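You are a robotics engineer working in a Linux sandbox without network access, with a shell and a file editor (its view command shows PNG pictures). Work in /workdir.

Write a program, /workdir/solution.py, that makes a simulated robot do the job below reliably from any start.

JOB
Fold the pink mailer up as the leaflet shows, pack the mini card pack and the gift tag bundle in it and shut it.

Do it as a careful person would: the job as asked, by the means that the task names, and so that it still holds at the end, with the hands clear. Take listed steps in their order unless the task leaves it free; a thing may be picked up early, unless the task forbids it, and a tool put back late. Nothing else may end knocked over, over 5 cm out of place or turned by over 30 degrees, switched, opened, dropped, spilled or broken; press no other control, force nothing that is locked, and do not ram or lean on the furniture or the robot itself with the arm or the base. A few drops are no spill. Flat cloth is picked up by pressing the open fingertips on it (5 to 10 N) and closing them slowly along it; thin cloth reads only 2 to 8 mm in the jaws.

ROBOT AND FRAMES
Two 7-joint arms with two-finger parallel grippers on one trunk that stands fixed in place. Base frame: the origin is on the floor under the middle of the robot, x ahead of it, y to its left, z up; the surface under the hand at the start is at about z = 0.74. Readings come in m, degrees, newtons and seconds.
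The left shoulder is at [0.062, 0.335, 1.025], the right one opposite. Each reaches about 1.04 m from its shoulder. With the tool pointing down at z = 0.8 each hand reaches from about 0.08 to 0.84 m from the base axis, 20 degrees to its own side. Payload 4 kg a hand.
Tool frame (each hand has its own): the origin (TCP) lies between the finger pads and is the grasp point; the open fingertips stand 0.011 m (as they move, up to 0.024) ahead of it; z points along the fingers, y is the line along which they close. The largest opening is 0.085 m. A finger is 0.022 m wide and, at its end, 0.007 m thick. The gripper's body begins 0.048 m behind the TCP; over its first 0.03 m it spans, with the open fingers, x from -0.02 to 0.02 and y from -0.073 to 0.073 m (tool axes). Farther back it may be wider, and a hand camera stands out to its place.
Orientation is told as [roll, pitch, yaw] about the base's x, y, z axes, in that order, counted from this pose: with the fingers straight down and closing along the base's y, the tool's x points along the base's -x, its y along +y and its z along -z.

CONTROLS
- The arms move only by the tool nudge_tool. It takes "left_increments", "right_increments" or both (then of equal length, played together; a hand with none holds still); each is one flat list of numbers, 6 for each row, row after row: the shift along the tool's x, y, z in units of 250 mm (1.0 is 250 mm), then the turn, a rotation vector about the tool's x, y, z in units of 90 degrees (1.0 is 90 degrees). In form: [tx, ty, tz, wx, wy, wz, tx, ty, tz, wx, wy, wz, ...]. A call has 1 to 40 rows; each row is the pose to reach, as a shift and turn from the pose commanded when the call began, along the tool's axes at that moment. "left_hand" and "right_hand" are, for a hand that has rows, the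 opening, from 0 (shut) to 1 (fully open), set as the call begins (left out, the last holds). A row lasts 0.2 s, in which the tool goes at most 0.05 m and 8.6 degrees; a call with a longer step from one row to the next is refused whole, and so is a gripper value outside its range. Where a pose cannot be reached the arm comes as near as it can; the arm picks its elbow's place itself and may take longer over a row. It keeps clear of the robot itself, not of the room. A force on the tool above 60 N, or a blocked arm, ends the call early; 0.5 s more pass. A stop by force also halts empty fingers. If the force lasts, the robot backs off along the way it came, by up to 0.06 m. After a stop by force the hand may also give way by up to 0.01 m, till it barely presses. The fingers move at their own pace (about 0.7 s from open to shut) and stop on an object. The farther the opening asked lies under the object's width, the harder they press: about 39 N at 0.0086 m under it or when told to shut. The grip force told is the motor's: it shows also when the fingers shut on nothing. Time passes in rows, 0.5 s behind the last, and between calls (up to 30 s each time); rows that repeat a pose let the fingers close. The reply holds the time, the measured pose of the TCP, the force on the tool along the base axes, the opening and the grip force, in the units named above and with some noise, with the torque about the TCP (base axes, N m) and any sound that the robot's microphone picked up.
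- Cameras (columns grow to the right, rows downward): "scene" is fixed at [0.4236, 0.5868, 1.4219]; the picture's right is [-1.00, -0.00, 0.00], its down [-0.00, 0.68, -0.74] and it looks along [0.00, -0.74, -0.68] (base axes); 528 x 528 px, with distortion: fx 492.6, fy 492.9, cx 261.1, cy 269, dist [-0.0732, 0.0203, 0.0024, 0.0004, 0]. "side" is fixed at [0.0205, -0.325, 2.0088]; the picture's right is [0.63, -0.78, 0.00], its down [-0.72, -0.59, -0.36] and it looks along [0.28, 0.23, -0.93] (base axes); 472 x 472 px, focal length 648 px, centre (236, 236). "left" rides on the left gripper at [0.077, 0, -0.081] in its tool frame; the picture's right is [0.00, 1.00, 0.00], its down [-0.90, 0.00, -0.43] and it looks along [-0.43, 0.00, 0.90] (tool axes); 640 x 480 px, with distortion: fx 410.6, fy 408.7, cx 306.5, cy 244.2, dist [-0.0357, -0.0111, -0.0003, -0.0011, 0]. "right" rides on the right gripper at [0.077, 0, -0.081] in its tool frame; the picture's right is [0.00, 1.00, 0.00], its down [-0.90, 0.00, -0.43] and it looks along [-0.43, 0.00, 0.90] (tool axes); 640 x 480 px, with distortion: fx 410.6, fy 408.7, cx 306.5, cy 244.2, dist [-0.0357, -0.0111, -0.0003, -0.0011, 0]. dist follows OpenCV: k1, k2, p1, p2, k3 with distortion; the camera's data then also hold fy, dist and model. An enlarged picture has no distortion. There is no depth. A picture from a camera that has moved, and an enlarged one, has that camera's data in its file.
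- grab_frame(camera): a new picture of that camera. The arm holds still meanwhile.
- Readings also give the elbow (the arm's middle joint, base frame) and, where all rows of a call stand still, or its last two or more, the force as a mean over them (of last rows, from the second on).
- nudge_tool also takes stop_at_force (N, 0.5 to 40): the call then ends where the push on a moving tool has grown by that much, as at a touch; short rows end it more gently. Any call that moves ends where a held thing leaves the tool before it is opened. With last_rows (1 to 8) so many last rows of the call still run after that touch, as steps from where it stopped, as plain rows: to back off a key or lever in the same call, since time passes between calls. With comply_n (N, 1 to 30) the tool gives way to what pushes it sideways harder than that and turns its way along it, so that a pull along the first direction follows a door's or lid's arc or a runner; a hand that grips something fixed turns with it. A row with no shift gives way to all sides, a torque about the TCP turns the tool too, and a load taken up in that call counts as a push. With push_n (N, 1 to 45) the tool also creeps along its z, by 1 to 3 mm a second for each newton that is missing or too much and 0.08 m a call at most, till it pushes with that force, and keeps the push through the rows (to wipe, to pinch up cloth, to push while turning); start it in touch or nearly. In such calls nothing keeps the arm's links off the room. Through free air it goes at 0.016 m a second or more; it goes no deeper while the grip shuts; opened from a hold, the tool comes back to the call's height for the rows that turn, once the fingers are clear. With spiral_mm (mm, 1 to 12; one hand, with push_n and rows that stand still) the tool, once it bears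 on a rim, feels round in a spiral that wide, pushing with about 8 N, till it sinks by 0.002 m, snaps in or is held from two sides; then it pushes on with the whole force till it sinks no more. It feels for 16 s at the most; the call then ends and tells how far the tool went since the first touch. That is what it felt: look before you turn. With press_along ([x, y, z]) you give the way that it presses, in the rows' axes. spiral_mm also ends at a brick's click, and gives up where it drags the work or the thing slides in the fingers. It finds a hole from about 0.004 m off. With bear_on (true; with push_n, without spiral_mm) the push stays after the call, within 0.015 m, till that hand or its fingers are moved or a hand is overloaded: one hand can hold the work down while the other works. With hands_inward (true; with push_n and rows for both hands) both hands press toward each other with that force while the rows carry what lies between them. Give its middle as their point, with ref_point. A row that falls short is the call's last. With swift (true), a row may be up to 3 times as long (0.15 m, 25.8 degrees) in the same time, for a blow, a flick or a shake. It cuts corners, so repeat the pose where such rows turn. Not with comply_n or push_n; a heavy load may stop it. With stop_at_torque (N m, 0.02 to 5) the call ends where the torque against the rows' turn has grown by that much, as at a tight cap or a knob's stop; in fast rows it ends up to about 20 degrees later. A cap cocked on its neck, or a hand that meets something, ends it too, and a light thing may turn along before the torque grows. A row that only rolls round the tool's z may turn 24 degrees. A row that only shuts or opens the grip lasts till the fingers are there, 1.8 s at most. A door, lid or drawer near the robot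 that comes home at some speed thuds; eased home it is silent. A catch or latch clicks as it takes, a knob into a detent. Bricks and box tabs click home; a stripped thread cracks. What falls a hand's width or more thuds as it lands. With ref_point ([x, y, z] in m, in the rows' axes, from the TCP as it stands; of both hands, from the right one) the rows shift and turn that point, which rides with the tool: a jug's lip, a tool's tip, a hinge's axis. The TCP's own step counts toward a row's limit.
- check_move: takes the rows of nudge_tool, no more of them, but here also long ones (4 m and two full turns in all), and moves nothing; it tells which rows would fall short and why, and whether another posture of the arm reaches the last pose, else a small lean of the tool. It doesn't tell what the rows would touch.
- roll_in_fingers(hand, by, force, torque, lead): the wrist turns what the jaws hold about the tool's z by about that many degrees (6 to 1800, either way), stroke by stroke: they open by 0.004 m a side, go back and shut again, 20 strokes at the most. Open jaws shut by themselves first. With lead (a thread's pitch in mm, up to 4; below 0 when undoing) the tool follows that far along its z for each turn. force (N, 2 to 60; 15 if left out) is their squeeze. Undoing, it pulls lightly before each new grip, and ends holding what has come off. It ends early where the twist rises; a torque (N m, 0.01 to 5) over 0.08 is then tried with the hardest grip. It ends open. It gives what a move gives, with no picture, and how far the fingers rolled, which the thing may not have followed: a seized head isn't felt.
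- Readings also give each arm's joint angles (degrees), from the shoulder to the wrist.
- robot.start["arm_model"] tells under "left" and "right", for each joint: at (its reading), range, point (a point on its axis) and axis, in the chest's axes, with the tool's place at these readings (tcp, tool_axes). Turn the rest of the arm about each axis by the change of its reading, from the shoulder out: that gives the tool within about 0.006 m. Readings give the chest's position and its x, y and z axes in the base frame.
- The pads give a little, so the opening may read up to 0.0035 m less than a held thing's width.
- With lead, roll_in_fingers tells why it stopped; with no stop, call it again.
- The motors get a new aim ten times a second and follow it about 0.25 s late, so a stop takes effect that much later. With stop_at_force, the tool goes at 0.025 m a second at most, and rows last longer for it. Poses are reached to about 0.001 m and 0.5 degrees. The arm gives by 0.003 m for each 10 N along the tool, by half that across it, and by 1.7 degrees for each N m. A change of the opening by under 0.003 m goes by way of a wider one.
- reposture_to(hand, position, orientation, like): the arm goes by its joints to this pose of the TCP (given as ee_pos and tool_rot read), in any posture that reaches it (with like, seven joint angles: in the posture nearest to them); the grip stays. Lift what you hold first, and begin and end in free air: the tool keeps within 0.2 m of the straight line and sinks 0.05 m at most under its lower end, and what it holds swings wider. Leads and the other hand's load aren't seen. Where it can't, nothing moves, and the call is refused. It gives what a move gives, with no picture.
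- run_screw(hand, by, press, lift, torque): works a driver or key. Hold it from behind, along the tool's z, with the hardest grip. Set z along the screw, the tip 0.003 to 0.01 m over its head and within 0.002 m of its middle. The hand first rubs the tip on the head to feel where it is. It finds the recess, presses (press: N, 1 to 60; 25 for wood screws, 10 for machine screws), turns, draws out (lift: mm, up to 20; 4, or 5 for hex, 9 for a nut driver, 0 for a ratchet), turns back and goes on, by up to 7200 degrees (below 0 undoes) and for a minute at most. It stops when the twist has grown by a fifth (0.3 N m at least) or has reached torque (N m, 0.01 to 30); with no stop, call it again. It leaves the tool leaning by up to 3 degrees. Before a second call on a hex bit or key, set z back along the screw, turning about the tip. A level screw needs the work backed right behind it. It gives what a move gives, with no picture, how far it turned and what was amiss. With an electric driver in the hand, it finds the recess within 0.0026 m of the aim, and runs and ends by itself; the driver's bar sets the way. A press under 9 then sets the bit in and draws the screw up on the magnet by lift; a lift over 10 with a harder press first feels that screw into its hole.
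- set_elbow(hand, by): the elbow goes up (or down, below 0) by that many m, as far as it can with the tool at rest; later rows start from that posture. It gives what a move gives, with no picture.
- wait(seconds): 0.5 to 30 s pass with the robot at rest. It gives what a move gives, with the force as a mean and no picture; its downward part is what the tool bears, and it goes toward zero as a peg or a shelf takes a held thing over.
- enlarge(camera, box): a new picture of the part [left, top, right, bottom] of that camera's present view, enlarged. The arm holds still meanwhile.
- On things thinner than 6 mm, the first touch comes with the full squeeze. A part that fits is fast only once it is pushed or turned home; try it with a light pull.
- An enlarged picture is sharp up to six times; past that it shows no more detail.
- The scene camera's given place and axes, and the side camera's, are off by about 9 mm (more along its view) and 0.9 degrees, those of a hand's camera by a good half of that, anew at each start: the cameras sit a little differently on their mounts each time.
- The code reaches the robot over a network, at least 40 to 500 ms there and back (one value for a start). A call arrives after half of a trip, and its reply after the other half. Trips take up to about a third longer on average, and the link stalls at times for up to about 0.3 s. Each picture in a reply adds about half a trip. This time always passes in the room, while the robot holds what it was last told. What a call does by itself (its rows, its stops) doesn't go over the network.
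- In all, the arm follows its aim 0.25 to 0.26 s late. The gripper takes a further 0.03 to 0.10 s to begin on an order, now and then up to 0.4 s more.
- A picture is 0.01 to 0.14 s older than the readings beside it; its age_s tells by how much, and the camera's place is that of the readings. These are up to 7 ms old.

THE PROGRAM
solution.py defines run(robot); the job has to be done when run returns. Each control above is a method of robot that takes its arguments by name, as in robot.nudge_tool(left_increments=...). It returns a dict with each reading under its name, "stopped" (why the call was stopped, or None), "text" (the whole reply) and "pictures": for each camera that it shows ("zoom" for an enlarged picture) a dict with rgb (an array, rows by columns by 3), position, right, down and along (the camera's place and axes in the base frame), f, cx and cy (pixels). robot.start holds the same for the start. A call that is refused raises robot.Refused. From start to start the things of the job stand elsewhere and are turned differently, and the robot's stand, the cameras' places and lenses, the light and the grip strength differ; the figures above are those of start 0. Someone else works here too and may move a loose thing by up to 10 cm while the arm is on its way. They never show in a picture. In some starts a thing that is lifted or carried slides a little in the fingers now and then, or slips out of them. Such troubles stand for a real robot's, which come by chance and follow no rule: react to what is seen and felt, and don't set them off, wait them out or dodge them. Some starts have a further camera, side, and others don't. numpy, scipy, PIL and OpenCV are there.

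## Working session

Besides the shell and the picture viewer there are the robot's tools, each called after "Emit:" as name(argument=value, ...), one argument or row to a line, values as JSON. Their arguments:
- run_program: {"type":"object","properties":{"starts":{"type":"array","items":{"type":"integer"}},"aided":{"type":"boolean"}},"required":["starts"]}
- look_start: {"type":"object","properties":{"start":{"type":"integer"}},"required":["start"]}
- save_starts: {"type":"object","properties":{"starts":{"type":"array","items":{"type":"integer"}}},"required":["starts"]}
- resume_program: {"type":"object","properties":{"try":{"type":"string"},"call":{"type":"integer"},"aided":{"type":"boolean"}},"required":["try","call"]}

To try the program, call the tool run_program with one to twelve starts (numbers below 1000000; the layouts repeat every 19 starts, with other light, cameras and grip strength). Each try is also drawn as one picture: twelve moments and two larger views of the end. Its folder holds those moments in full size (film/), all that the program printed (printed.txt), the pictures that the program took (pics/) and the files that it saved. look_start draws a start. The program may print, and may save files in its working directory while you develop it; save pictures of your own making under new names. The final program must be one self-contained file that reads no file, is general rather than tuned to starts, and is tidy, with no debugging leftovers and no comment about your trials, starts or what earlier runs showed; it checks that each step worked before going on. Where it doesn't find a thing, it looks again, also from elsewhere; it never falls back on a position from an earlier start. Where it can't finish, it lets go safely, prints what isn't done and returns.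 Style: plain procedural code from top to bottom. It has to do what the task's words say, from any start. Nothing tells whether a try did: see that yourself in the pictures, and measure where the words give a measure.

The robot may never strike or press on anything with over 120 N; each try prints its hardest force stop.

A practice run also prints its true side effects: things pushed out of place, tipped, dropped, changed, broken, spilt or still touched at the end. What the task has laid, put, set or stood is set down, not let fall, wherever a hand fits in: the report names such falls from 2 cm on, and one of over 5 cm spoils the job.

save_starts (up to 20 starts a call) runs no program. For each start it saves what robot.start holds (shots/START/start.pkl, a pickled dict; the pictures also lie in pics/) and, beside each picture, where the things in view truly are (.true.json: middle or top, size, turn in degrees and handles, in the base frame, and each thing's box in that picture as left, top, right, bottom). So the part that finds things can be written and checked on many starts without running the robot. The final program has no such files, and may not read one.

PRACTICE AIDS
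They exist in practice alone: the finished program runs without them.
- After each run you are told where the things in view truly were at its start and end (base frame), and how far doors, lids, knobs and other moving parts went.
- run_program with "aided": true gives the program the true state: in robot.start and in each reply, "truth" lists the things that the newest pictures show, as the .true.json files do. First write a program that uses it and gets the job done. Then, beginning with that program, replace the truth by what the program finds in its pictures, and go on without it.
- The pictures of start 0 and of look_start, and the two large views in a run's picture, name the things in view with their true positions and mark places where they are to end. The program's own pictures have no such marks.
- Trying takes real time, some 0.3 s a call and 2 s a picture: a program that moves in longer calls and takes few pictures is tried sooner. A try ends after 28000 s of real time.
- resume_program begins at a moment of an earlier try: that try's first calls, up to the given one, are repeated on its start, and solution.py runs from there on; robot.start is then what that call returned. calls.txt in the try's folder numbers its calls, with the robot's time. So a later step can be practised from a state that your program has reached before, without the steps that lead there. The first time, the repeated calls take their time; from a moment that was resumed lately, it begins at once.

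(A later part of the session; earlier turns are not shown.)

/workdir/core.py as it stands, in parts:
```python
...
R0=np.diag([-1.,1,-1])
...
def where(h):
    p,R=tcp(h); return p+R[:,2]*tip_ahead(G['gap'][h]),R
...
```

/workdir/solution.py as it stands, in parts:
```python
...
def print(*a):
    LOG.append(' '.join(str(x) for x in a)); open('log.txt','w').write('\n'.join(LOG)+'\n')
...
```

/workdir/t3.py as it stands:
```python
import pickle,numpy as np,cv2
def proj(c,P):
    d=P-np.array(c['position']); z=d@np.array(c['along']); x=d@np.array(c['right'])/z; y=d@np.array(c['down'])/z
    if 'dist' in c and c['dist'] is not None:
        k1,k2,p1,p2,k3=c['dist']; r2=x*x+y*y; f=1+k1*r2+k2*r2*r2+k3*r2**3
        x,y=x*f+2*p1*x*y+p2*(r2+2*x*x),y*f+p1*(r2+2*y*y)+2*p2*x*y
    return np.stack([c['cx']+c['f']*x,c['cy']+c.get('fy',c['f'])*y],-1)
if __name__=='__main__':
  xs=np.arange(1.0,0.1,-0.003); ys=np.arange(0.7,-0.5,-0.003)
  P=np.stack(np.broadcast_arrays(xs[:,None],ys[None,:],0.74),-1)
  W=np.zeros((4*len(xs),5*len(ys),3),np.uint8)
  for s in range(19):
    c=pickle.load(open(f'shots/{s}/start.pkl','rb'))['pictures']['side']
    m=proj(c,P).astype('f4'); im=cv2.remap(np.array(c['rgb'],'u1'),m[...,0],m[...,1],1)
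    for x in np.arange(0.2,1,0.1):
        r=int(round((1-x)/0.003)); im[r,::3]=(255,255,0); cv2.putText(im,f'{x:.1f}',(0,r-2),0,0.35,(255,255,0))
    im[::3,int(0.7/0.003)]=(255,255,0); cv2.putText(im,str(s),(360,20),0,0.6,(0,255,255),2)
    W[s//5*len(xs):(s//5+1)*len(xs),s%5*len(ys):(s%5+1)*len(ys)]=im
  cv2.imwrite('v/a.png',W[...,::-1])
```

View /workdir/v/a.png

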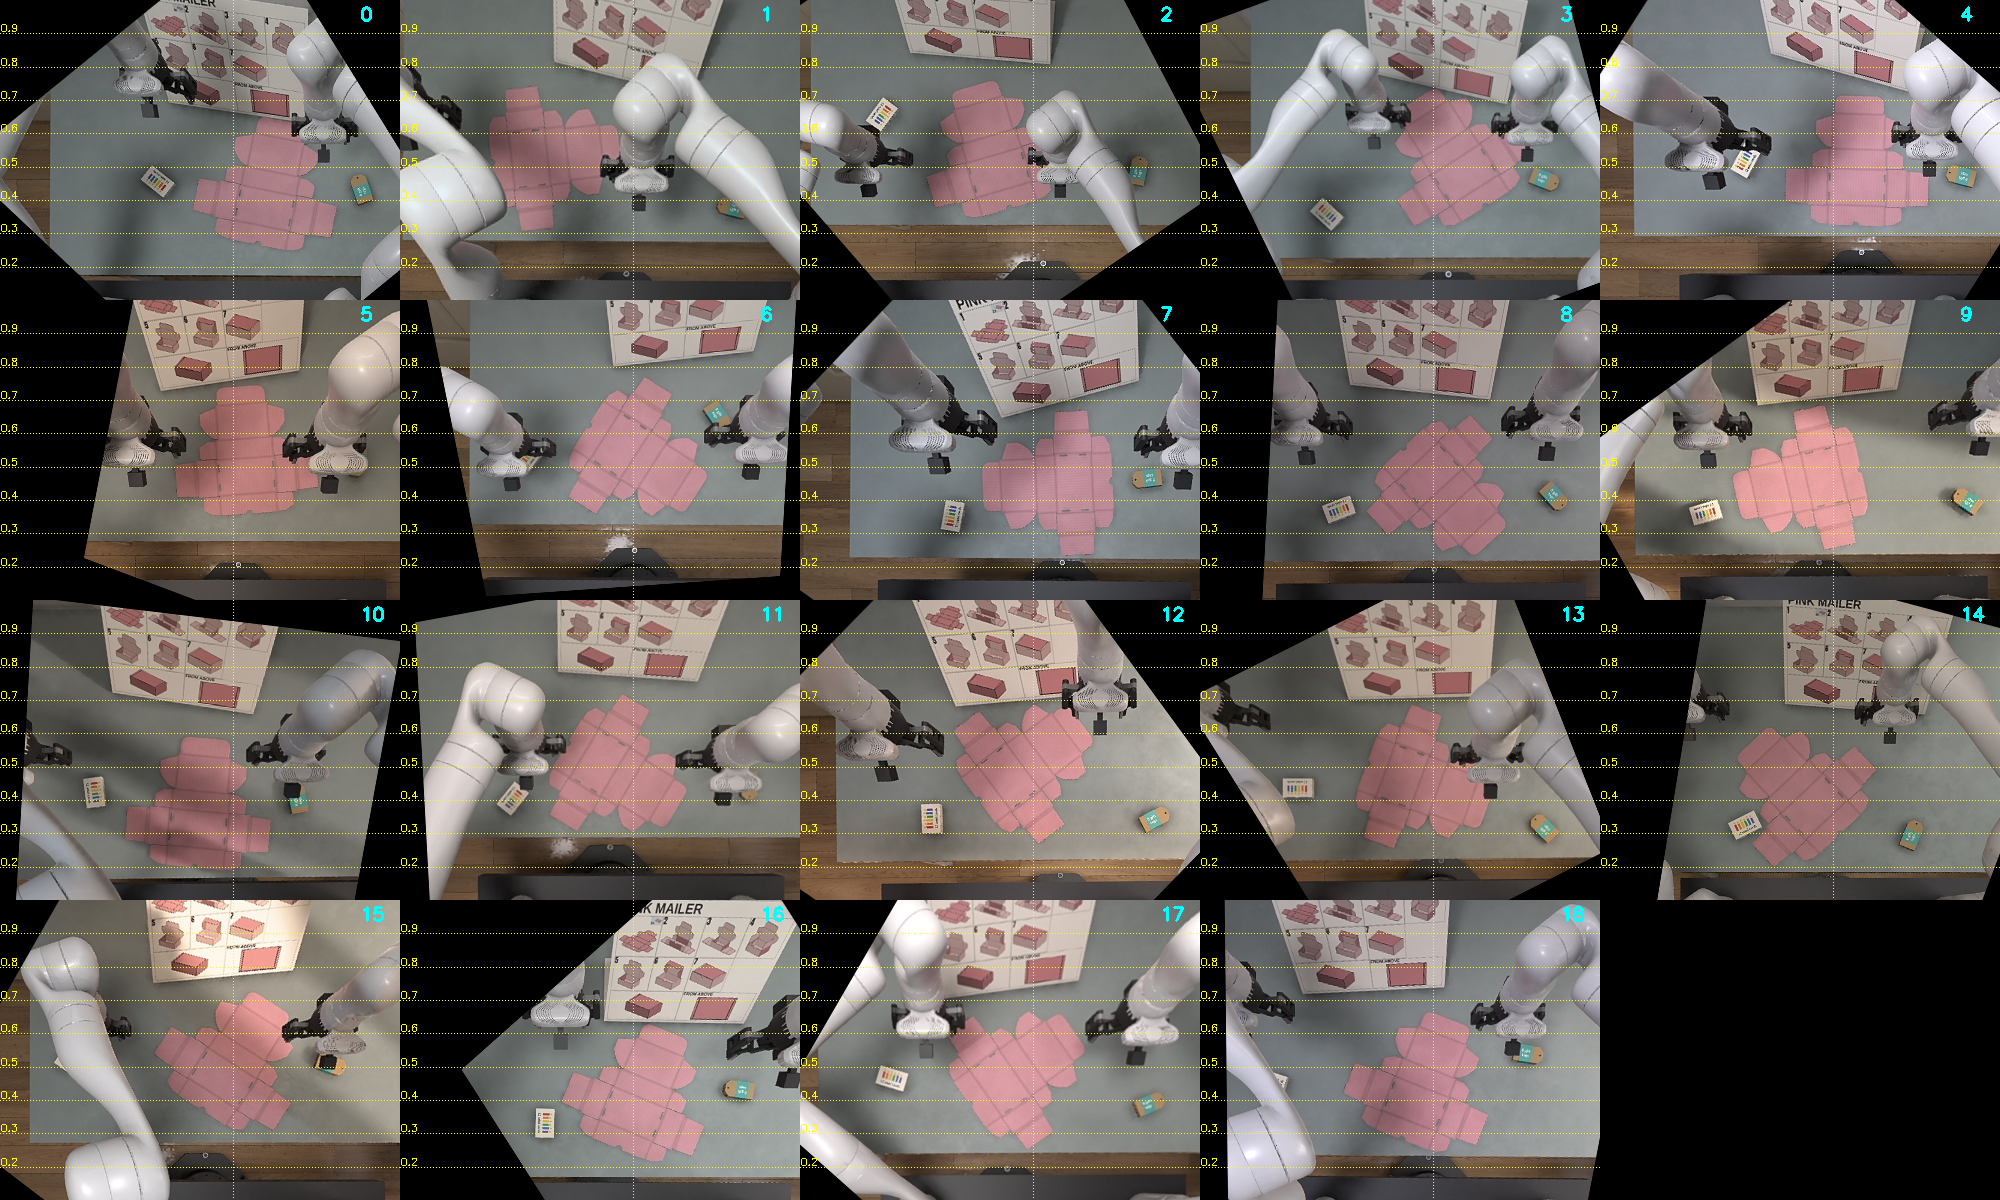

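```bash
cd /workdir && python3 -c "
from PIL import Image
import glob
fs=sorted(glob.glob('runs/002_start4/pics/*zoom.png'))+['runs/002_start4/pics/003_left.png','runs/002_start4/pics/011_left.png']
W=Image.new('RGB',(4*450,3*400))
for i,f in enumerate(fs): im=Image.open(f); im.thumbnail((450,400)); W.paste(im,(i%4*450,i//4*400))
W.save('v/a.png')"
```

```text
(no output)
```

View /workdir/v/a.png

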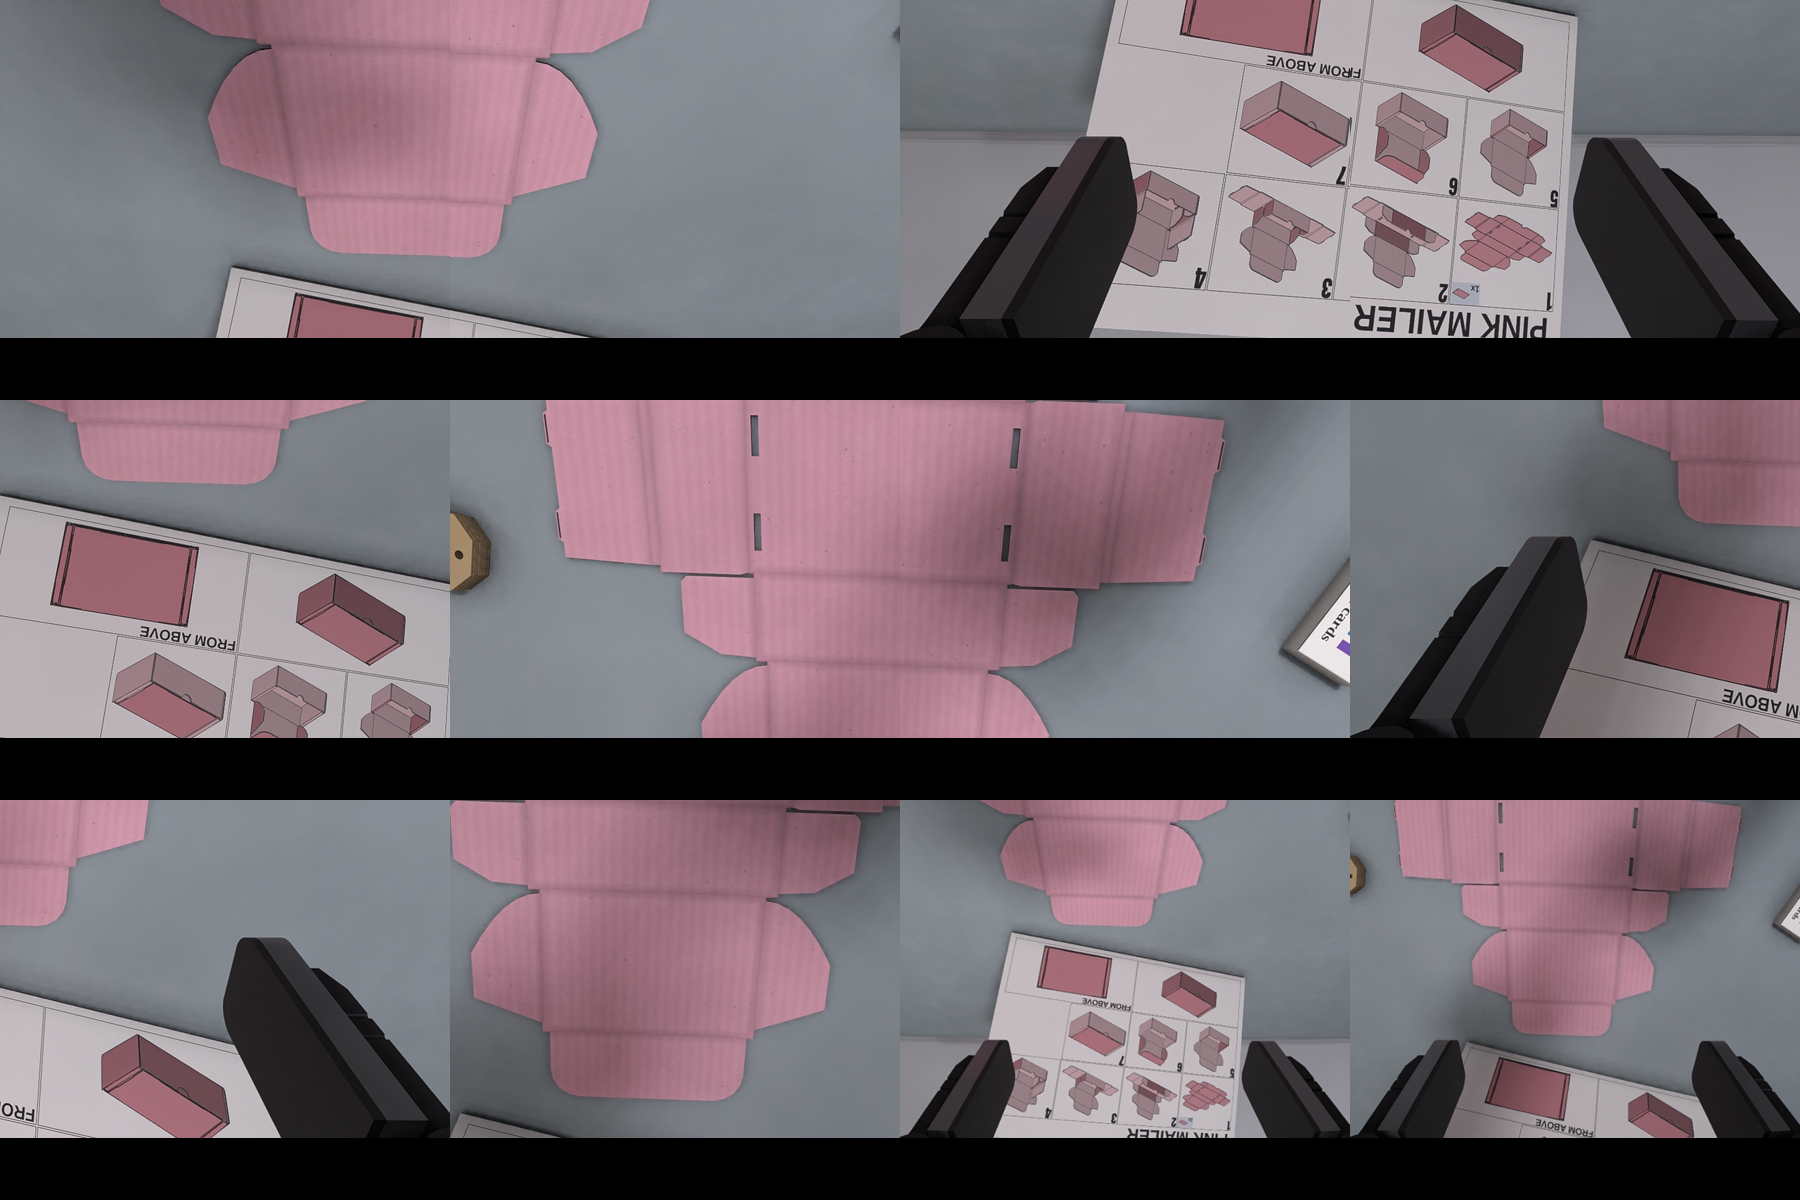

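```bash
cd /workdir && sed -n 1,60p runs/003_start4/solution.py | grep -n -A25 "def run" | cut -c1-200; cut -c1-220 runs/003_start4/printed.txt | head -12; for f in runs/003_start4/pics/00[4-7]*.json runs/003_start4/pics/01*.json; do echo $f $(python3 -c "
import json,sys;d=json.load(open('$f'));print({k:d[k] for k in d if k in('position','f','cx','cy','along','width')})"); done
```

```text
5:def run(robot):
6-    st={'r':robot.start}
7-    def go(h,p,rpy,**k):
8-        p0,Ra=np.array(st['r'][h+'_ee_pos']),tool_R(st['r'][h+'_tool_rot']); R1=tool_R(rpy); p=np.array(p,float)
9-        d=Ra.T@(p-p0); w=Rot.from_matrix(Ra.T@R1).as_rotvec()
10-        n=int(max(np.linalg.norm(d)/0.04,np.degrees(np.linalg.norm(w))/8))+1
11-        rows=[]
12-        for i in range(1,n+1): rows+=list(d*i/n/0.25)+list(w*i/n/(np.pi/2))
13-        r=robot.nudge_tool(**{h+'_increments':[float(x) for x in rows]},**k)
14-        st['r']=r
15-        print([l for l in r['text'].split('\n') if 'reach' in l], r[h+'_ee_pos'], r[h+'_tool_rot'])
16-        return r
17-    go('right',[0.45,-0.45,1.05],[0,0,0])
18-    go('left',[0.58,-0.05,1.0],[0,-35,0],left_hand=1)
19-    r=robot.grab_frame(camera='left')
20-    for box in ([320,180,480,300],[180,180,340,300],[320,280,480,400],[180,280,340,400]):
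21-        robot.enlarge(camera='left',box=box)
22-    for p in ([0.30,-0.07],[0.42,-0.07],[0.5,-0.07],[0.35,0.05],[0.35,-0.2]):
23-        go('left',p+[0.86],[0,15,0])
24-        robot.wait(seconds=0.5)
25-        robot.enlarge(camera='left',box=[0,0,640,480])
26-    # look at the right gripper
27-    go('left',[0.42,0.0,0.95],[0,0,0])
28-    go('left',[0.42,0.05,0.95],[0,0,-90])
29-    go('left',[0.42,0.05,0.95],[-65,0,-90]) if 0 else None
30-    R=Rot.from_euler('z',-90,degrees=True)*Rot.from_euler('y',-65,degrees=True)
[] [0.451, -0.4477, 1.0492] [0.1, -0.1, 0.0]
[] [0.5791, -0.0503, 0.9999] [-0.1, -35.0, 0.2]
[] [0.3036, -0.0661, 0.8592] [0.1, 14.9, -0.3]
[] [0.419, -0.0713, 0.8608] [0.0, 15.2, 0.0]
[] [0.4965, -0.0715, 0.8607] [0.0, 15.1, 0.0]
[] [0.3513, 0.0513, 0.8566] [0.0, 14.9, 0.1]
[] [0.3519, -0.2001, 0.8625] [0.2, 15.0, 0.1]
[] [0.4195, -0.0008, 0.9498] [-0.1, -0.1, -0.1]
[] [0.4194, 0.0516, 0.9504] [-0.2, -0.4, -90.0]
['left hand out of reach, approached as far as the arm can: row 8 (row 8: joint 6, 7 at its end (1 is at the shoulder); short by 0.002 m and 7.0 degrees)'] [0.4183, 0.0514, 0.9484] [-0.5, -50.2, -89.2]
[] [0.418, -0.2522, 0.9206] [-0.1, 0.0, 0.0]
['right hand out of reach, approached as far as the arm can: row 12 (row 12: joint 6, 7 at its end (1 is at the shoulder); short by 0.001 m and 3.0 degrees)'] [0.4205, -0.2513, 0.9203] [-0.1, -0.3, 86.4]
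runs/003_start4/pics/004_zoom.json {'position': [0.4693, -0.0512, 1.0222], 'along': [0.8718, 0.0003, -0.4899], 'f': 1619.8, 'cx': -52.2, 'cy': 256.6}
runs/003_start4/pics/005_zoom.json {'position': [0.4691, -0.0514, 1.0219], 'along': [0.8716, 0.0001, -0.4903], 'f': 1628.1, 'cx': 505.1, 'cy': 256.5}
runs/003_start4/pics/006_zoom.json {'position': [0.4692, -0.0513, 1.0218], 'along': [0.8715, 0.0002, -0.4903], 'f': 1604.4, 'cx': -50.7, 'cy': -140.9}
runs/003_start4/pics/007_zoom.json {'position': [0.4692, -0.0513, 1.0217], 'along': [0.8715, 0.0002, -0.4904], 'f': 1616.2, 'cx': 504.5, 'cy': -141.9}
runs/003_start4/pics/011_zoom.json {'position': [0.2494, -0.0656, 0.9574], 'along': [0.1823, -0.0014, -0.9833], 'f': 385.6, 'cx': 304.1, 'cy': 244.1}
runs/003_start4/pics/014_zoom.json {'position': [0.3647, -0.0717, 0.9593], 'along': [0.183, -0.0006, -0.9832], 'f': 385.6, 'cx': 304.1, 'cy': 244.1}
runs/003_start4/pics/018_zoom.json {'position': [0.4423, -0.072, 0.9587], 'along': [0.1827, -0.0005, -0.9832], 'f': 385.6, 'cx': 304.1, 'cy': 244.1}
```

```bash
cd /workdir && sed -n 30,50p runs/003_start4/solution.py | cut -c1-200; sed -n 12,20p runs/003_start4/printed.txt | cut -c1-250; cat > t4.py <<'EOF'
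import json,numpy as np,cv2
from t3 import proj
from core import tool_R
RESUME=None
import builtins
out=[]
for n,(p,rpy) in zip((33,36,40,43),[((0.418,-0.2522,0.9206),(0,0,0))]*3+[((0.4205,-0.2513,0.9203),(0,0,86.4))]):
    c=json.load(open(f'runs/003_start4/pics/{n:03d}_zoom.json')); im=cv2.imread(f'runs/003_start4/pics/{n:03d}_zoom.png')
    builtins.print(n,c['position'],c['along'],c['f'])
EOF
python3 t4.py
```

```text
    R=Rot.from_euler('z',-90,degrees=True)*Rot.from_euler('y',-65,degrees=True)
    go('left',[0.42,0.05,0.95],R.as_euler('xyz',degrees=True))
    for yaw,op in((0,1),(90,1),(90,0),(90,0.5)):
        go('right',[0.42,-0.25,0.92],[0,0,yaw],right_hand=op)
        robot.wait(seconds=0.8)
        robot.enlarge(camera='left',box=[0,0,640,480])
['right hand out of reach, approached as far as the arm can: row 12 (row 12: joint 6, 7 at its end (1 is at the shoulder); short by 0.001 m and 3.0 degrees)'] [0.4205, -0.2513, 0.9203] [-0.1, -0.3, 86.4]
['right hand out of reach, approached as far as the arm can: row 1 (row 1: joint 6, 7 at its end (1 is at the shoulder); short by 0.001 m and 3.0 degrees)'] [0.4194, -0.25, 0.9204] [-0.1, -0.2, 86.8]
['right hand out of reach, approached as far as the arm can: row 1 (row 1: joint 6, 7 at its end (1 is at the shoulder); short by 0.002 m and 3.0 degrees)'] [0.4179, -0.2496, 0.92] [-0.1, -0.2, 87.3]
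33 [0.4166, 0.163, 0.9414] [0.0049, -0.9686, -0.2487] 385.6
36 [0.4166, 0.1631, 0.9414] [0.0049, -0.9686, -0.2487] 385.6
40 [0.4166, 0.1631, 0.9414] [0.0049, -0.9686, -0.2487] 385.6
43 [0.4166, 0.1631, 0.9414] [0.005, -0.9686, -0.2487] 385.6
```

```bash
cd /workdir && cat > t4.py <<'EOF'
import json,numpy as np,cv2
from t3 import proj
out=[]; S=2.4
for n,ax,x0 in ((33,0,0),(36,1,0),(40,1,0),(43,1,0)):
    c=json.load(open(f'runs/003_start4/pics/{n:03d}_zoom.json')); im=cv2.imread(f'runs/003_start4/pics/{n:03d}_zoom.png')
    c['position']=np.array(c['position'])-0.0*np.array(c['along'])
    xs=np.arange(100,-100,-1/S); zs=np.arange(190,-40,-1/S)
    P=np.stack(np.broadcast_arrays(0.419+xs[None,:]/1000,-0.2505,0.9203+zs[:,None]/1000),-1)
    m=proj(c,P).astype('f4'); o=cv2.remap(im,m[...,0],m[...,1],cv2.INTER_CUBIC); o=np.clip(255*(o/255.)**0.6,0,255).astype('u1')
    for z in range(-40,190,20): r=int((190-z)*S)-1; o[r,::4]=(0,255,255); cv2.putText(o,str(z),(0,r-2),0,0.4,(0,255,255))
    for x in range(-80,100,20): r=int((100-x)*S); o[::4,r]=(0,255,255); cv2.putText(o,str(x),(r+1,12),0,0.4,(0,255,255))
    out.append(o)
cv2.imwrite('v/a.png',np.hstack(out))
EOF
python3 t4.py
```

```text
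(no output)
```

View /workdir/v/a.png

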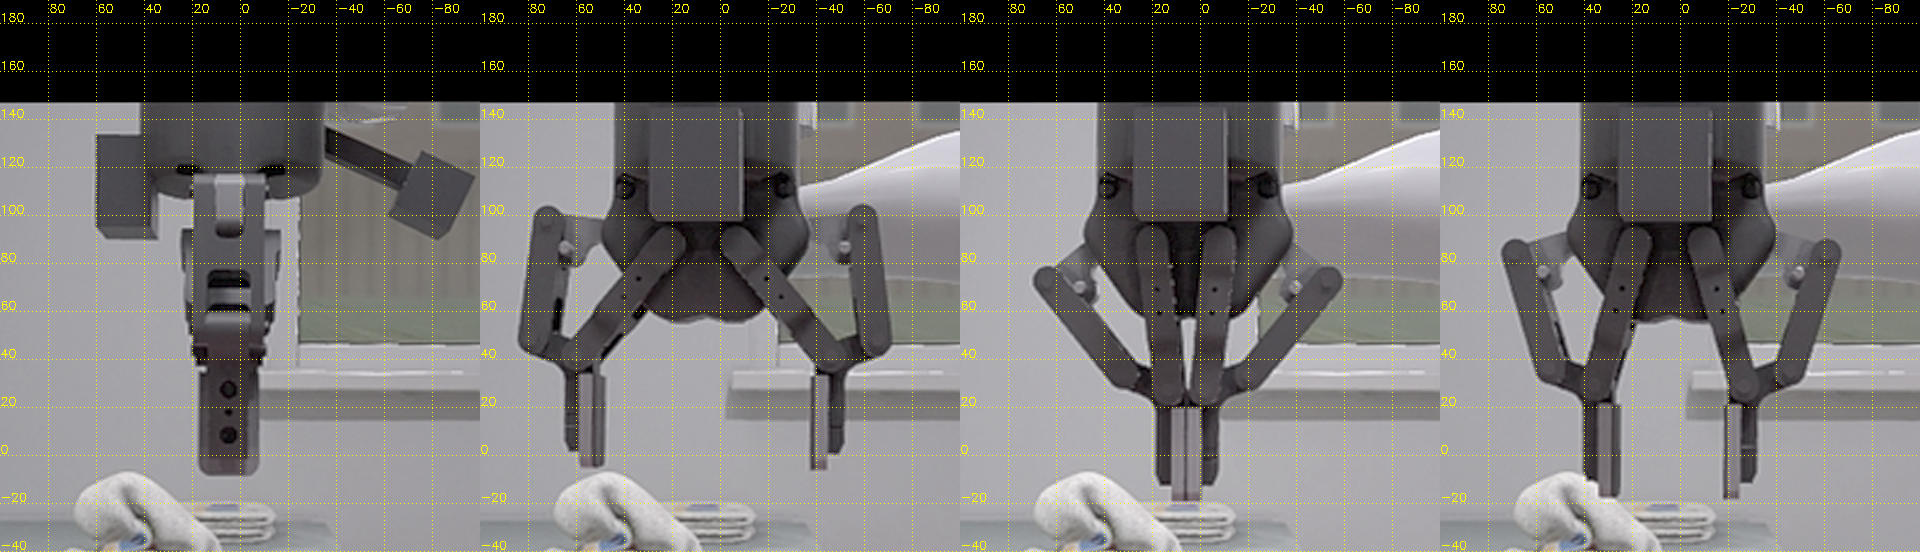

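```bash
cd /workdir && cat > geo.py <<'EOF'
import numpy as np, cv2, pickle, functools
from scipy.spatial import cKDTree, ConvexHull
from scipy.spatial.transform import Rotation as Rot
U,V,W=np.eye(3)
def rot(axis,deg):
    a=np.array(axis,float); return Rot.from_rotvec(a/np.linalg.norm(a)*np.radians(deg)).as_matrix()
def tip_ahead(gap): return np.sqrt(57.5**2-(gap/2-5.7)**2)-33.2
def prism(poly,x0,x1,d=2.5):
    poly=np.array(poly,float); E=[]
    for a,b in zip(poly,np.roll(poly,-1,0)):
        n=int(np.linalg.norm(b-a)/d)+1; E+=[a+(b-a)*i/n for i in range(n)]
    E=np.array(E); xs=np.linspace(x0,x1,int((x1-x0)/d)+2)
    P=[np.c_[np.full(len(E),x),E] for x in xs]
    lo,hi=poly.min(0),poly.max(0); g=np.array([(y,h) for y in np.arange(lo[0],hi[0],d*1.5) for h in np.arange(lo[1],hi[1],d*1.5)])
    g=g[[cv2.pointPolygonTest(poly.astype('f4'),(float(a),float(b)),False)>0 for a,b in g]]
    if len(g): P+=[np.c_[np.full(len(g),x),g] for x in (x0,x1)]
    return np.vstack(P)
def link(a,b,r=6):
    c=np.array([(np.cos(t),np.sin(t)) for t in np.arange(0,6.28,0.785)])*r; p=np.vstack([c+a,c+b]); return p[ConvexHull(p).vertices]
def cyl(r,h0,h1,d=7):
    t=np.arange(0,6.283,d/r); return np.vstack([np.c_[r*np.cos(t),r*np.sin(t),np.full(len(t),h)] for h in np.linspace(h0,h1,int((h1-h0)/d)+2)])
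@functools.lru_cache(200)
def cloud(gap):
    """parts, in tool axes from the fingertip centre"""
    g=gap/2; t=tip_ahead(gap); out={}
    k=np.array([np.interp(gap,[0,42,85],[55,62,64]),np.interp(gap,[0,42,85],[66,78,92])+t])
    for s,n in((1,'+'),(-1,'-')):
        m=np.array([1,s,1])
        out['pad'+n]=np.vstack([prism([(g,0),(g+7,0),(g+7,38),(g,38)],-11,11,1.5),prism([(g+7,6.5),(g+13,6.5),(g+13,38),(g+7,38)],-8,8,2)])*m
        out['link'+n]=np.vstack([prism([(g,38),(g+14,38),(g+28,45),(g+20,53),(g,48)],-13.5,13.5),prism(link((g+7,45),(12.7,82+t)),-19.5,19.5,3),prism(link((g+25,50),k),-13.5,13.5,3)])*m
    out['palm']=prism([(-22,50+t),(22,50+t),(42,85+t),(37,100+t),(-37,100+t),(-42,85+t)],-16,16,4)
    out['body']=np.vstack([cyl(37.5,100+t,145+t),cyl(25,100+t,101+t),cyl(46,146+t,300+t,12)])
    out['block']=prism([(-18,84+t),(18,84+t),(18,126+t),(-18,126+t)],-55,-31,4)
    c=prism([(-21,-13),(21,-13),(21,13),(-21,13)],-13,13,4)@rot(V,25.5).T+[83,0,100+t]
    out['cam']=np.vstack([c,np.linspace([37,0,128+t],[72,0,110+t],10),prism([(-46,150+t),(46,150+t),(46,185+t),(-46,185+t)],40,75,8)])
    return {n:p*[1,1,-1] for n,p in out.items()}
def hand_pts(p,R,gap): return {n:q@R.T+p for n,q in cloud(round(float(gap))).items()}
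EAR=[(0,3),(46,3),(50,6),(50,41),(25,55.2),(0,57)]
WING=[(0,2.8),(10.8,4.6),(22.8,11.7),(35.6,24.6),(50,46.6),(50,80.6),(0,98.4)]
def rect(a,b,c,d): return [(a,c),(b,c),(b,d),(a,d)]
def panels(A):
    """name -> (origin, axes (columns: x, y, inner normal), polygon)"""
    a=lambda n:A.get(n,0); P={}
    P['base']=(np.array([0,0,1.4]),np.eye(3),rect(-88.3,88.3,-54,54))
    def child(name,par,o,out,poly):
        po,pR,_=P[par]; out=np.array([*out,0.]); ax=np.cross(out,W); t=np.radians(a(name))
        x=out*np.cos(t)+W*np.sin(t); n=W*np.cos(t)-out*np.sin(t); y=np.abs(ax)
        P[name]=(po+pR@np.array([*o,0.]),pR@np.array([x,y,n]).T,poly)
    child('F','base',(0,-54),(0,-1),rect(0,59,-85,85)); child('B','base',(0,54),(0,1),rect(0,59,-85,85))
    child('lid','B',(59,0),(1,0),rect(0,104.5,-77,77))
    child('tuck','lid',(104.5,0),(1,0),[(0,-72.5),(37,-72.5),(46.6,-66.2),(53,-56.4),(53,56.4),(46.6,66.2),(37,72.5),(0,72.5)])
    for s,S in((1,'R'),(-1,'L')):
        child(S+'fe','F',(0,85*s),(0,s),EAR); child(S+'be','B',(0,85*s),(0,s),EAR); child(S+'w','lid',(0,77*s),(0,s),WING)
        child(S+'o','base',(88.3*s,0),(s,0),rect(0,59.1,-55.3,55.3)); child(S+'t',S+'o',(59.1,0),(1,0),rect(0,6.6,-51.6,51.6))
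        child(S+'i',S+'t',(6.6,0),(1,0),[(0,-51.6),(57.3,-48.3),(57.3,48.3),(0,51.6)])
    return P
def pdist(Q,pan):
    o,R,poly=pan; q=(Q-o)@R; poly=np.array(poly,float); e=np.roll(poly,-1,0)-poly
    d=q[:,None,:2]-poly; t=np.clip((d*e).sum(-1)/(e*e).sum(-1),0,1); edge=np.linalg.norm(d-t[...,None]*e,axis=-1).min(1)
    cr=e[:,0]*d[...,1]-e[:,1]*d[...,0]; inside=(cr>=0).all(1)|(cr<=0).all(1)
    dz=np.abs(q[:,2])-1.4
    return np.where(inside,np.maximum(dz,-edge),np.hypot(edge,np.maximum(dz,0)))
def clear(H,A,lim=8,skip=()):
    """H: {'left':(p,R,gap)}; lists the near pairs"""
    P=panels(A); out=[]; C={h:hand_pts(*x) for h,x in H.items()}
    for h,parts in C.items():
        for n,Q in parts.items():
            if Q[:,2].min()<lim: out.append((Q[:,2].min(),h[0]+':'+n,'table'))
            for m,pan in P.items():
                if m in skip: continue
                near=Q[np.abs((Q-pan[0])@pan[1][:,2])<lim+2]
                if len(near):
                    d=pdist(near,pan).min()
                    if d<lim: out.append((d,h[0]+':'+n,m))
    if len(C)==2:
        a,b=C.values(); names=[n for n in b for _ in b[n]]; T=cKDTree(np.vstack(list(b.values()))); best=(1e9,)
        for n,Q in a.items():
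            d,i=T.query(Q,distance_upper_bound=60); j=d.argmin()
            if d[j]<min(best[0],60): best=(d[j],'hands '+n,names[i[j]])
        if best[0]<30: out.append(best)
    return ' '.join(f'{a}/{b}={d:.1f}' for d,a,b in sorted(out))
def draw(H,A,az=-60,el=25,S=1.1,size=(440,400),c=(0,10,90)):
    d=-np.array([np.cos(np.radians(el))*np.cos(np.radians(az)),np.cos(np.radians(el))*np.sin(np.radians(az)),np.sin(np.radians(el))]); r=np.array([-np.sin(np.radians(az)),np.cos(np.radians(az)),0]); dn=np.cross(d,r)
    pts=[];col=[]
    for m,(o,R,poly) in panels(A).items():
        q=prism(poly,0,0.01,0.55); q=q[q[:,0]==0]; Q=o+q[:,1:]@R[:,:2].T; poly=np.array(poly,'f4')
        e=np.array([abs(cv2.pointPolygonTest(poly,(float(a),float(b)),True))<0.8 for a,b in q[:,1:]])
        pts.append(Q); col.append(np.where(e[:,None],[60,20,90],np.array([190,150,240])*(0.65+0.35*abs(R[:,2]@[0.3,0.5,0.8]))))
    for h,x in H.items():
        for n,Q in hand_pts(*x).items():
            for k in((0,0),(1,0),(0,1),(1,1)): pts.append(Q+r*k[0]/S+dn*k[1]/S); col.append(np.tile((200,90,0) if h=='left' else (0,110,0) ,(len(Q),1))*(0.4 if 'pad' in n else 1))
    Q=np.vstack(pts)-c; col=np.vstack(col); o=np.argsort(-Q@d); x=(Q@r*S+size[0]/2).astype(int)[o]; y=(Q@dn*S+size[1]/2).astype(int)[o]; k=(x>=0)&(x<size[0])&(y>=0)&(y<size[1])
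    im=np.full((size[1],size[0],3),255,'u1'); im[y[k],x[k]]=col[o][k]; return im
S5=pickle.load(open('/workdir/shots/5/start.pkl','rb')); ARM=S5['arm_model']
def fk(h,q):
    m=ARM[h]; R=np.eye(3); t=np.zeros(3); P=[];Ax=[]
    for i in range(7):
        p=R@np.array(m['point'][i])+t; a=R@np.array(m['axis'][i]); a/=np.linalg.norm(a); P.append(p);Ax.append(a)
        r=Rot.from_rotvec(a*np.radians(q[i]-m['at'][i])).as_matrix(); R=r@R; t=r@(t-p)+p
    return (R@np.array(m['tcp'])+t+[0,0,1.025])*1000,R@np.array(m['tool_axes']).T,(np.array(P)+[0,0,1.025])*1000,np.array(Ax)
def ik(h,p,R,q,it=40):
    q=np.array(q,float); rg=np.array(ARM[h]['range'])
    for k in range(it):
        t,Rt,P,Ax=fk(h,q); e=np.r_[(p-t)/300,Rot.from_matrix(R@Rt.T).as_rotvec()]
        J=np.r_[np.cross(Ax,t-P).T/300,Ax.T]; Ji=np.linalg.solve(J.T@J+1e-4*np.eye(7),J.T)
        push=np.clip(25-(q-rg[:,0]),0,None)-np.clip(25-(rg[:,1]-q),0,None)
        dq=np.degrees(Ji@e)+(np.eye(7)-Ji@J)@push*0.15; q=np.clip(q+dq*min(1,15/np.abs(dq).max()),rg[:,0],rg[:,1])
        if np.abs(dq).max()<0.02: break
    t,Rt,P,_=fk(h,q); return q,np.linalg.norm(p-t),np.degrees(Rot.from_matrix(R@Rt.T).magnitude()),P
def track(h,poses,x0=450,y0=0,q=None):
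    """follows poses (tip,R,gap) in the box frame from the start posture"""
    B=rot(W,-90); q=np.array(ARM[h]['at']) if q is None else q; rg=np.array(ARM[h]['range']); out=[]
    for p,R,gap in poses:
        p1=B@(np.array(p,float)-R[:,2]*tip_ahead(gap))+[x0,y0,740]; R1=B@R; p0,R0,_,_=fk(h,q); w=Rot.from_matrix(R0.T@R1).as_rotvec(); n=int(max(np.linalg.norm(w)/0.2,np.linalg.norm(p1-p0)/60))+1
        for i in range(1,n+1): q,e,a,P=ik(h,p0+(p1-p0)*i/n,R0@Rot.from_rotvec(w*i/n).as_matrix(),q,12 if i<n else 40)
        m=np.minimum(q-rg[:,0],rg[:,1]-q); out.append(f"q{np.round(q).astype(int).tolist()} margin j{m.argmin()+1} {m.min():.0f} err {e:.0f}/{a:.0f} elbow {P[3].round().astype(int).tolist()} wrist {P[5].round().astype(int).tolist()}".replace(', ',' '))
    return out,q
def hand(cam,lean=0,toward=0):
    x=np.array([np.cos(np.radians(cam)),np.sin(np.radians(cam)),0]); z=-W; t=np.radians(toward)
    return rot([-np.sin(t),np.cos(t),0],lean)@np.array([x,np.cross(z,x),z]).T
EOF
cat > t5.py <<'EOF'
from geo import *
p,R,P,Ax=fk('right',ARM['right']['at']); print(p,R.round(2))
hi=[250,0,250]
for name,poses in {
 'cam in, lean out 45/70/85':[([120,60,80],hand(180,0,0),0),([120,60,30],hand(180,45,0),0),([100,60,90],hand(180,70,0),40),([50,60,90],hand(180,85,0),40)],
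 'cam robot, lean out':[([120,60,80],hand(-90,0,0),0),([120,60,30],hand(-90,45,0),0),([100,60,90],hand(-90,70,0),40)],
 'lean away':[([0,200,80],hand(-90,20,90),0),([0,200,30],hand(-90,45,90),0),([0,60,130],hand(-90,30,90),0),([0,60,220],hand(-90,0,90),0)],
 'lean toward':[([0,0,80],hand(-90,20,-90),0),([0,-110,10],hand(-90,30,-90),0),([0,-50,60],hand(-90,45,-90),0),([0,-50,60],hand(-90,60,-90),0)],
 'cam out':[([200,0,150],hand(180),0),([200,0,150],hand(90),0),([200,0,150],hand(0),0),([100,0,20],hand(0,30,0),0)],
 }.items():
    print(name)
    for l in track('right',poses)[0]: print('   ',l)
A=dict(F=81,B=81,Rfe=90,Lfe=90,Rbe=90,Lbe=90,Ro=90,Rt=90,Ri=20)
H={'left':(np.array([-20,0,3.]),hand(0,30,180),0),'right':(np.array([67,0,45.]),hand(-90,15,0),45)}
print(clear(H,A)); cv2.imwrite('v/a.png',np.hstack([draw(H,A),draw(H,A,-90,0),draw(H,A,0,0)]))
EOF
python3 t5.py
```

```text
[ 422.9 -180.9 1070.3] [[-1.  0.  0.]
 [ 0.  1.  0.]
 [-0.  0. -1.]]
cam in, lean out 45/70/85
    q[14 39 -18 92 15 51 53] margin j4 53 err 0/0 elbow [319 -273 1351] wrist [510 -120 1154]
    q[-34 65 -50 105 -2 27 96] margin j4 40 err 0/0 elbow [368 -548 1210] wrist [510 -356 1006]
    q[-47 84 -64 102 -4 34 108] margin j2 42 err 0/0 elbow [340 -640 1078] wrist [510 -412 943]
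    q[-45 100 -69 98 -5 35 116] margin j2 26 err 0/0 elbow [346 -631 954] wrist [510 -381 859]
cam robot, lean out
    q[3 44 -37 92 30 55 130] margin j7 45 err 0/0 elbow [348 -322 1332] wrist [510 -120 1154]
    q[-41 76 -68 104 38 32 152] margin j7 23 err 0/0 elbow [362 -603 1132] wrist [510 -356 1006]
    q[-51 105 -90 102 47 45 154] margin j7 21 err 0/0 elbow [309 -653 922] wrist [510 -412 943]
lean away
    q[35 100 -31 2 27 117 171] margin j4 0 err 262/33 elbow [405 -100 952] wrist [652 84 890]
    q[42 121 -39 2 22 117 175] margin j4 0 err 484/38 elbow [335 -94 810] wrist [526 91 644]
    q[21 70 -34 28 13 110 141] margin j6 7 err 0/0 elbow [428 -192 1175] wrist [677 0 1159]
    q[21 40 -32 65 20 80 130] margin j6 37 err 0/0 elbow [315 -240 1348] wrist [510 0 1294]
lean toward
    q[32 37 -26 107 54 40 85] margin j4 38 err 0/0 elbow [273 -203 1365] wrist [336 0 1133]
    q[64 41 -10 125 86 34 27] margin j4 20 err 0/0 elbow [187 -83 1342] wrist [173 0 1039]
    q[69 41 -5 126 95 45 19] margin j4 19 err 0/0 elbow [164 -73 1342] wrist [164 0 1036]
    q[80 53 -2 127 99 62 0] margin j4 18 err 0/0 elbow [126 -2 1281] wrist [111 0 967]
cam out
    q[1 25 -24 104 12 54 60] margin j4 41 err 0/0 elbow [233 -332 1409] wrist [450 -200 1224]
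    q[17 23 -2 105 1 53 -19] margin j4 40 err 0/0 elbow [216 -288 1414] wrist [450 -200 1224]
    q[33 23 20 105 -9 53 -99] margin j4 40 err 0/0 elbow [202 -245 1412] wrist [450 -200 1224]
    q[1 42 -12 117 -54 27 -49] margin j4 28 err 0/0 elbow [342 -333 1337] wrist [450 -267 1049]
l:pad+/table=-2.5 l:pad-/table=-2.5 l:pad+/base=-1.4 l:pad-/base=-1.4 r:pad-/Ro=-1.0 r:pad+/Ri=2.0 r:pad-/Rbe=2.3 r:pad-/Rfe=2.3 l:link-/lid=3.1 l:link-/Lw=3.1 r:pad-/Rt=5.6 hands cam/link+=23.8
```

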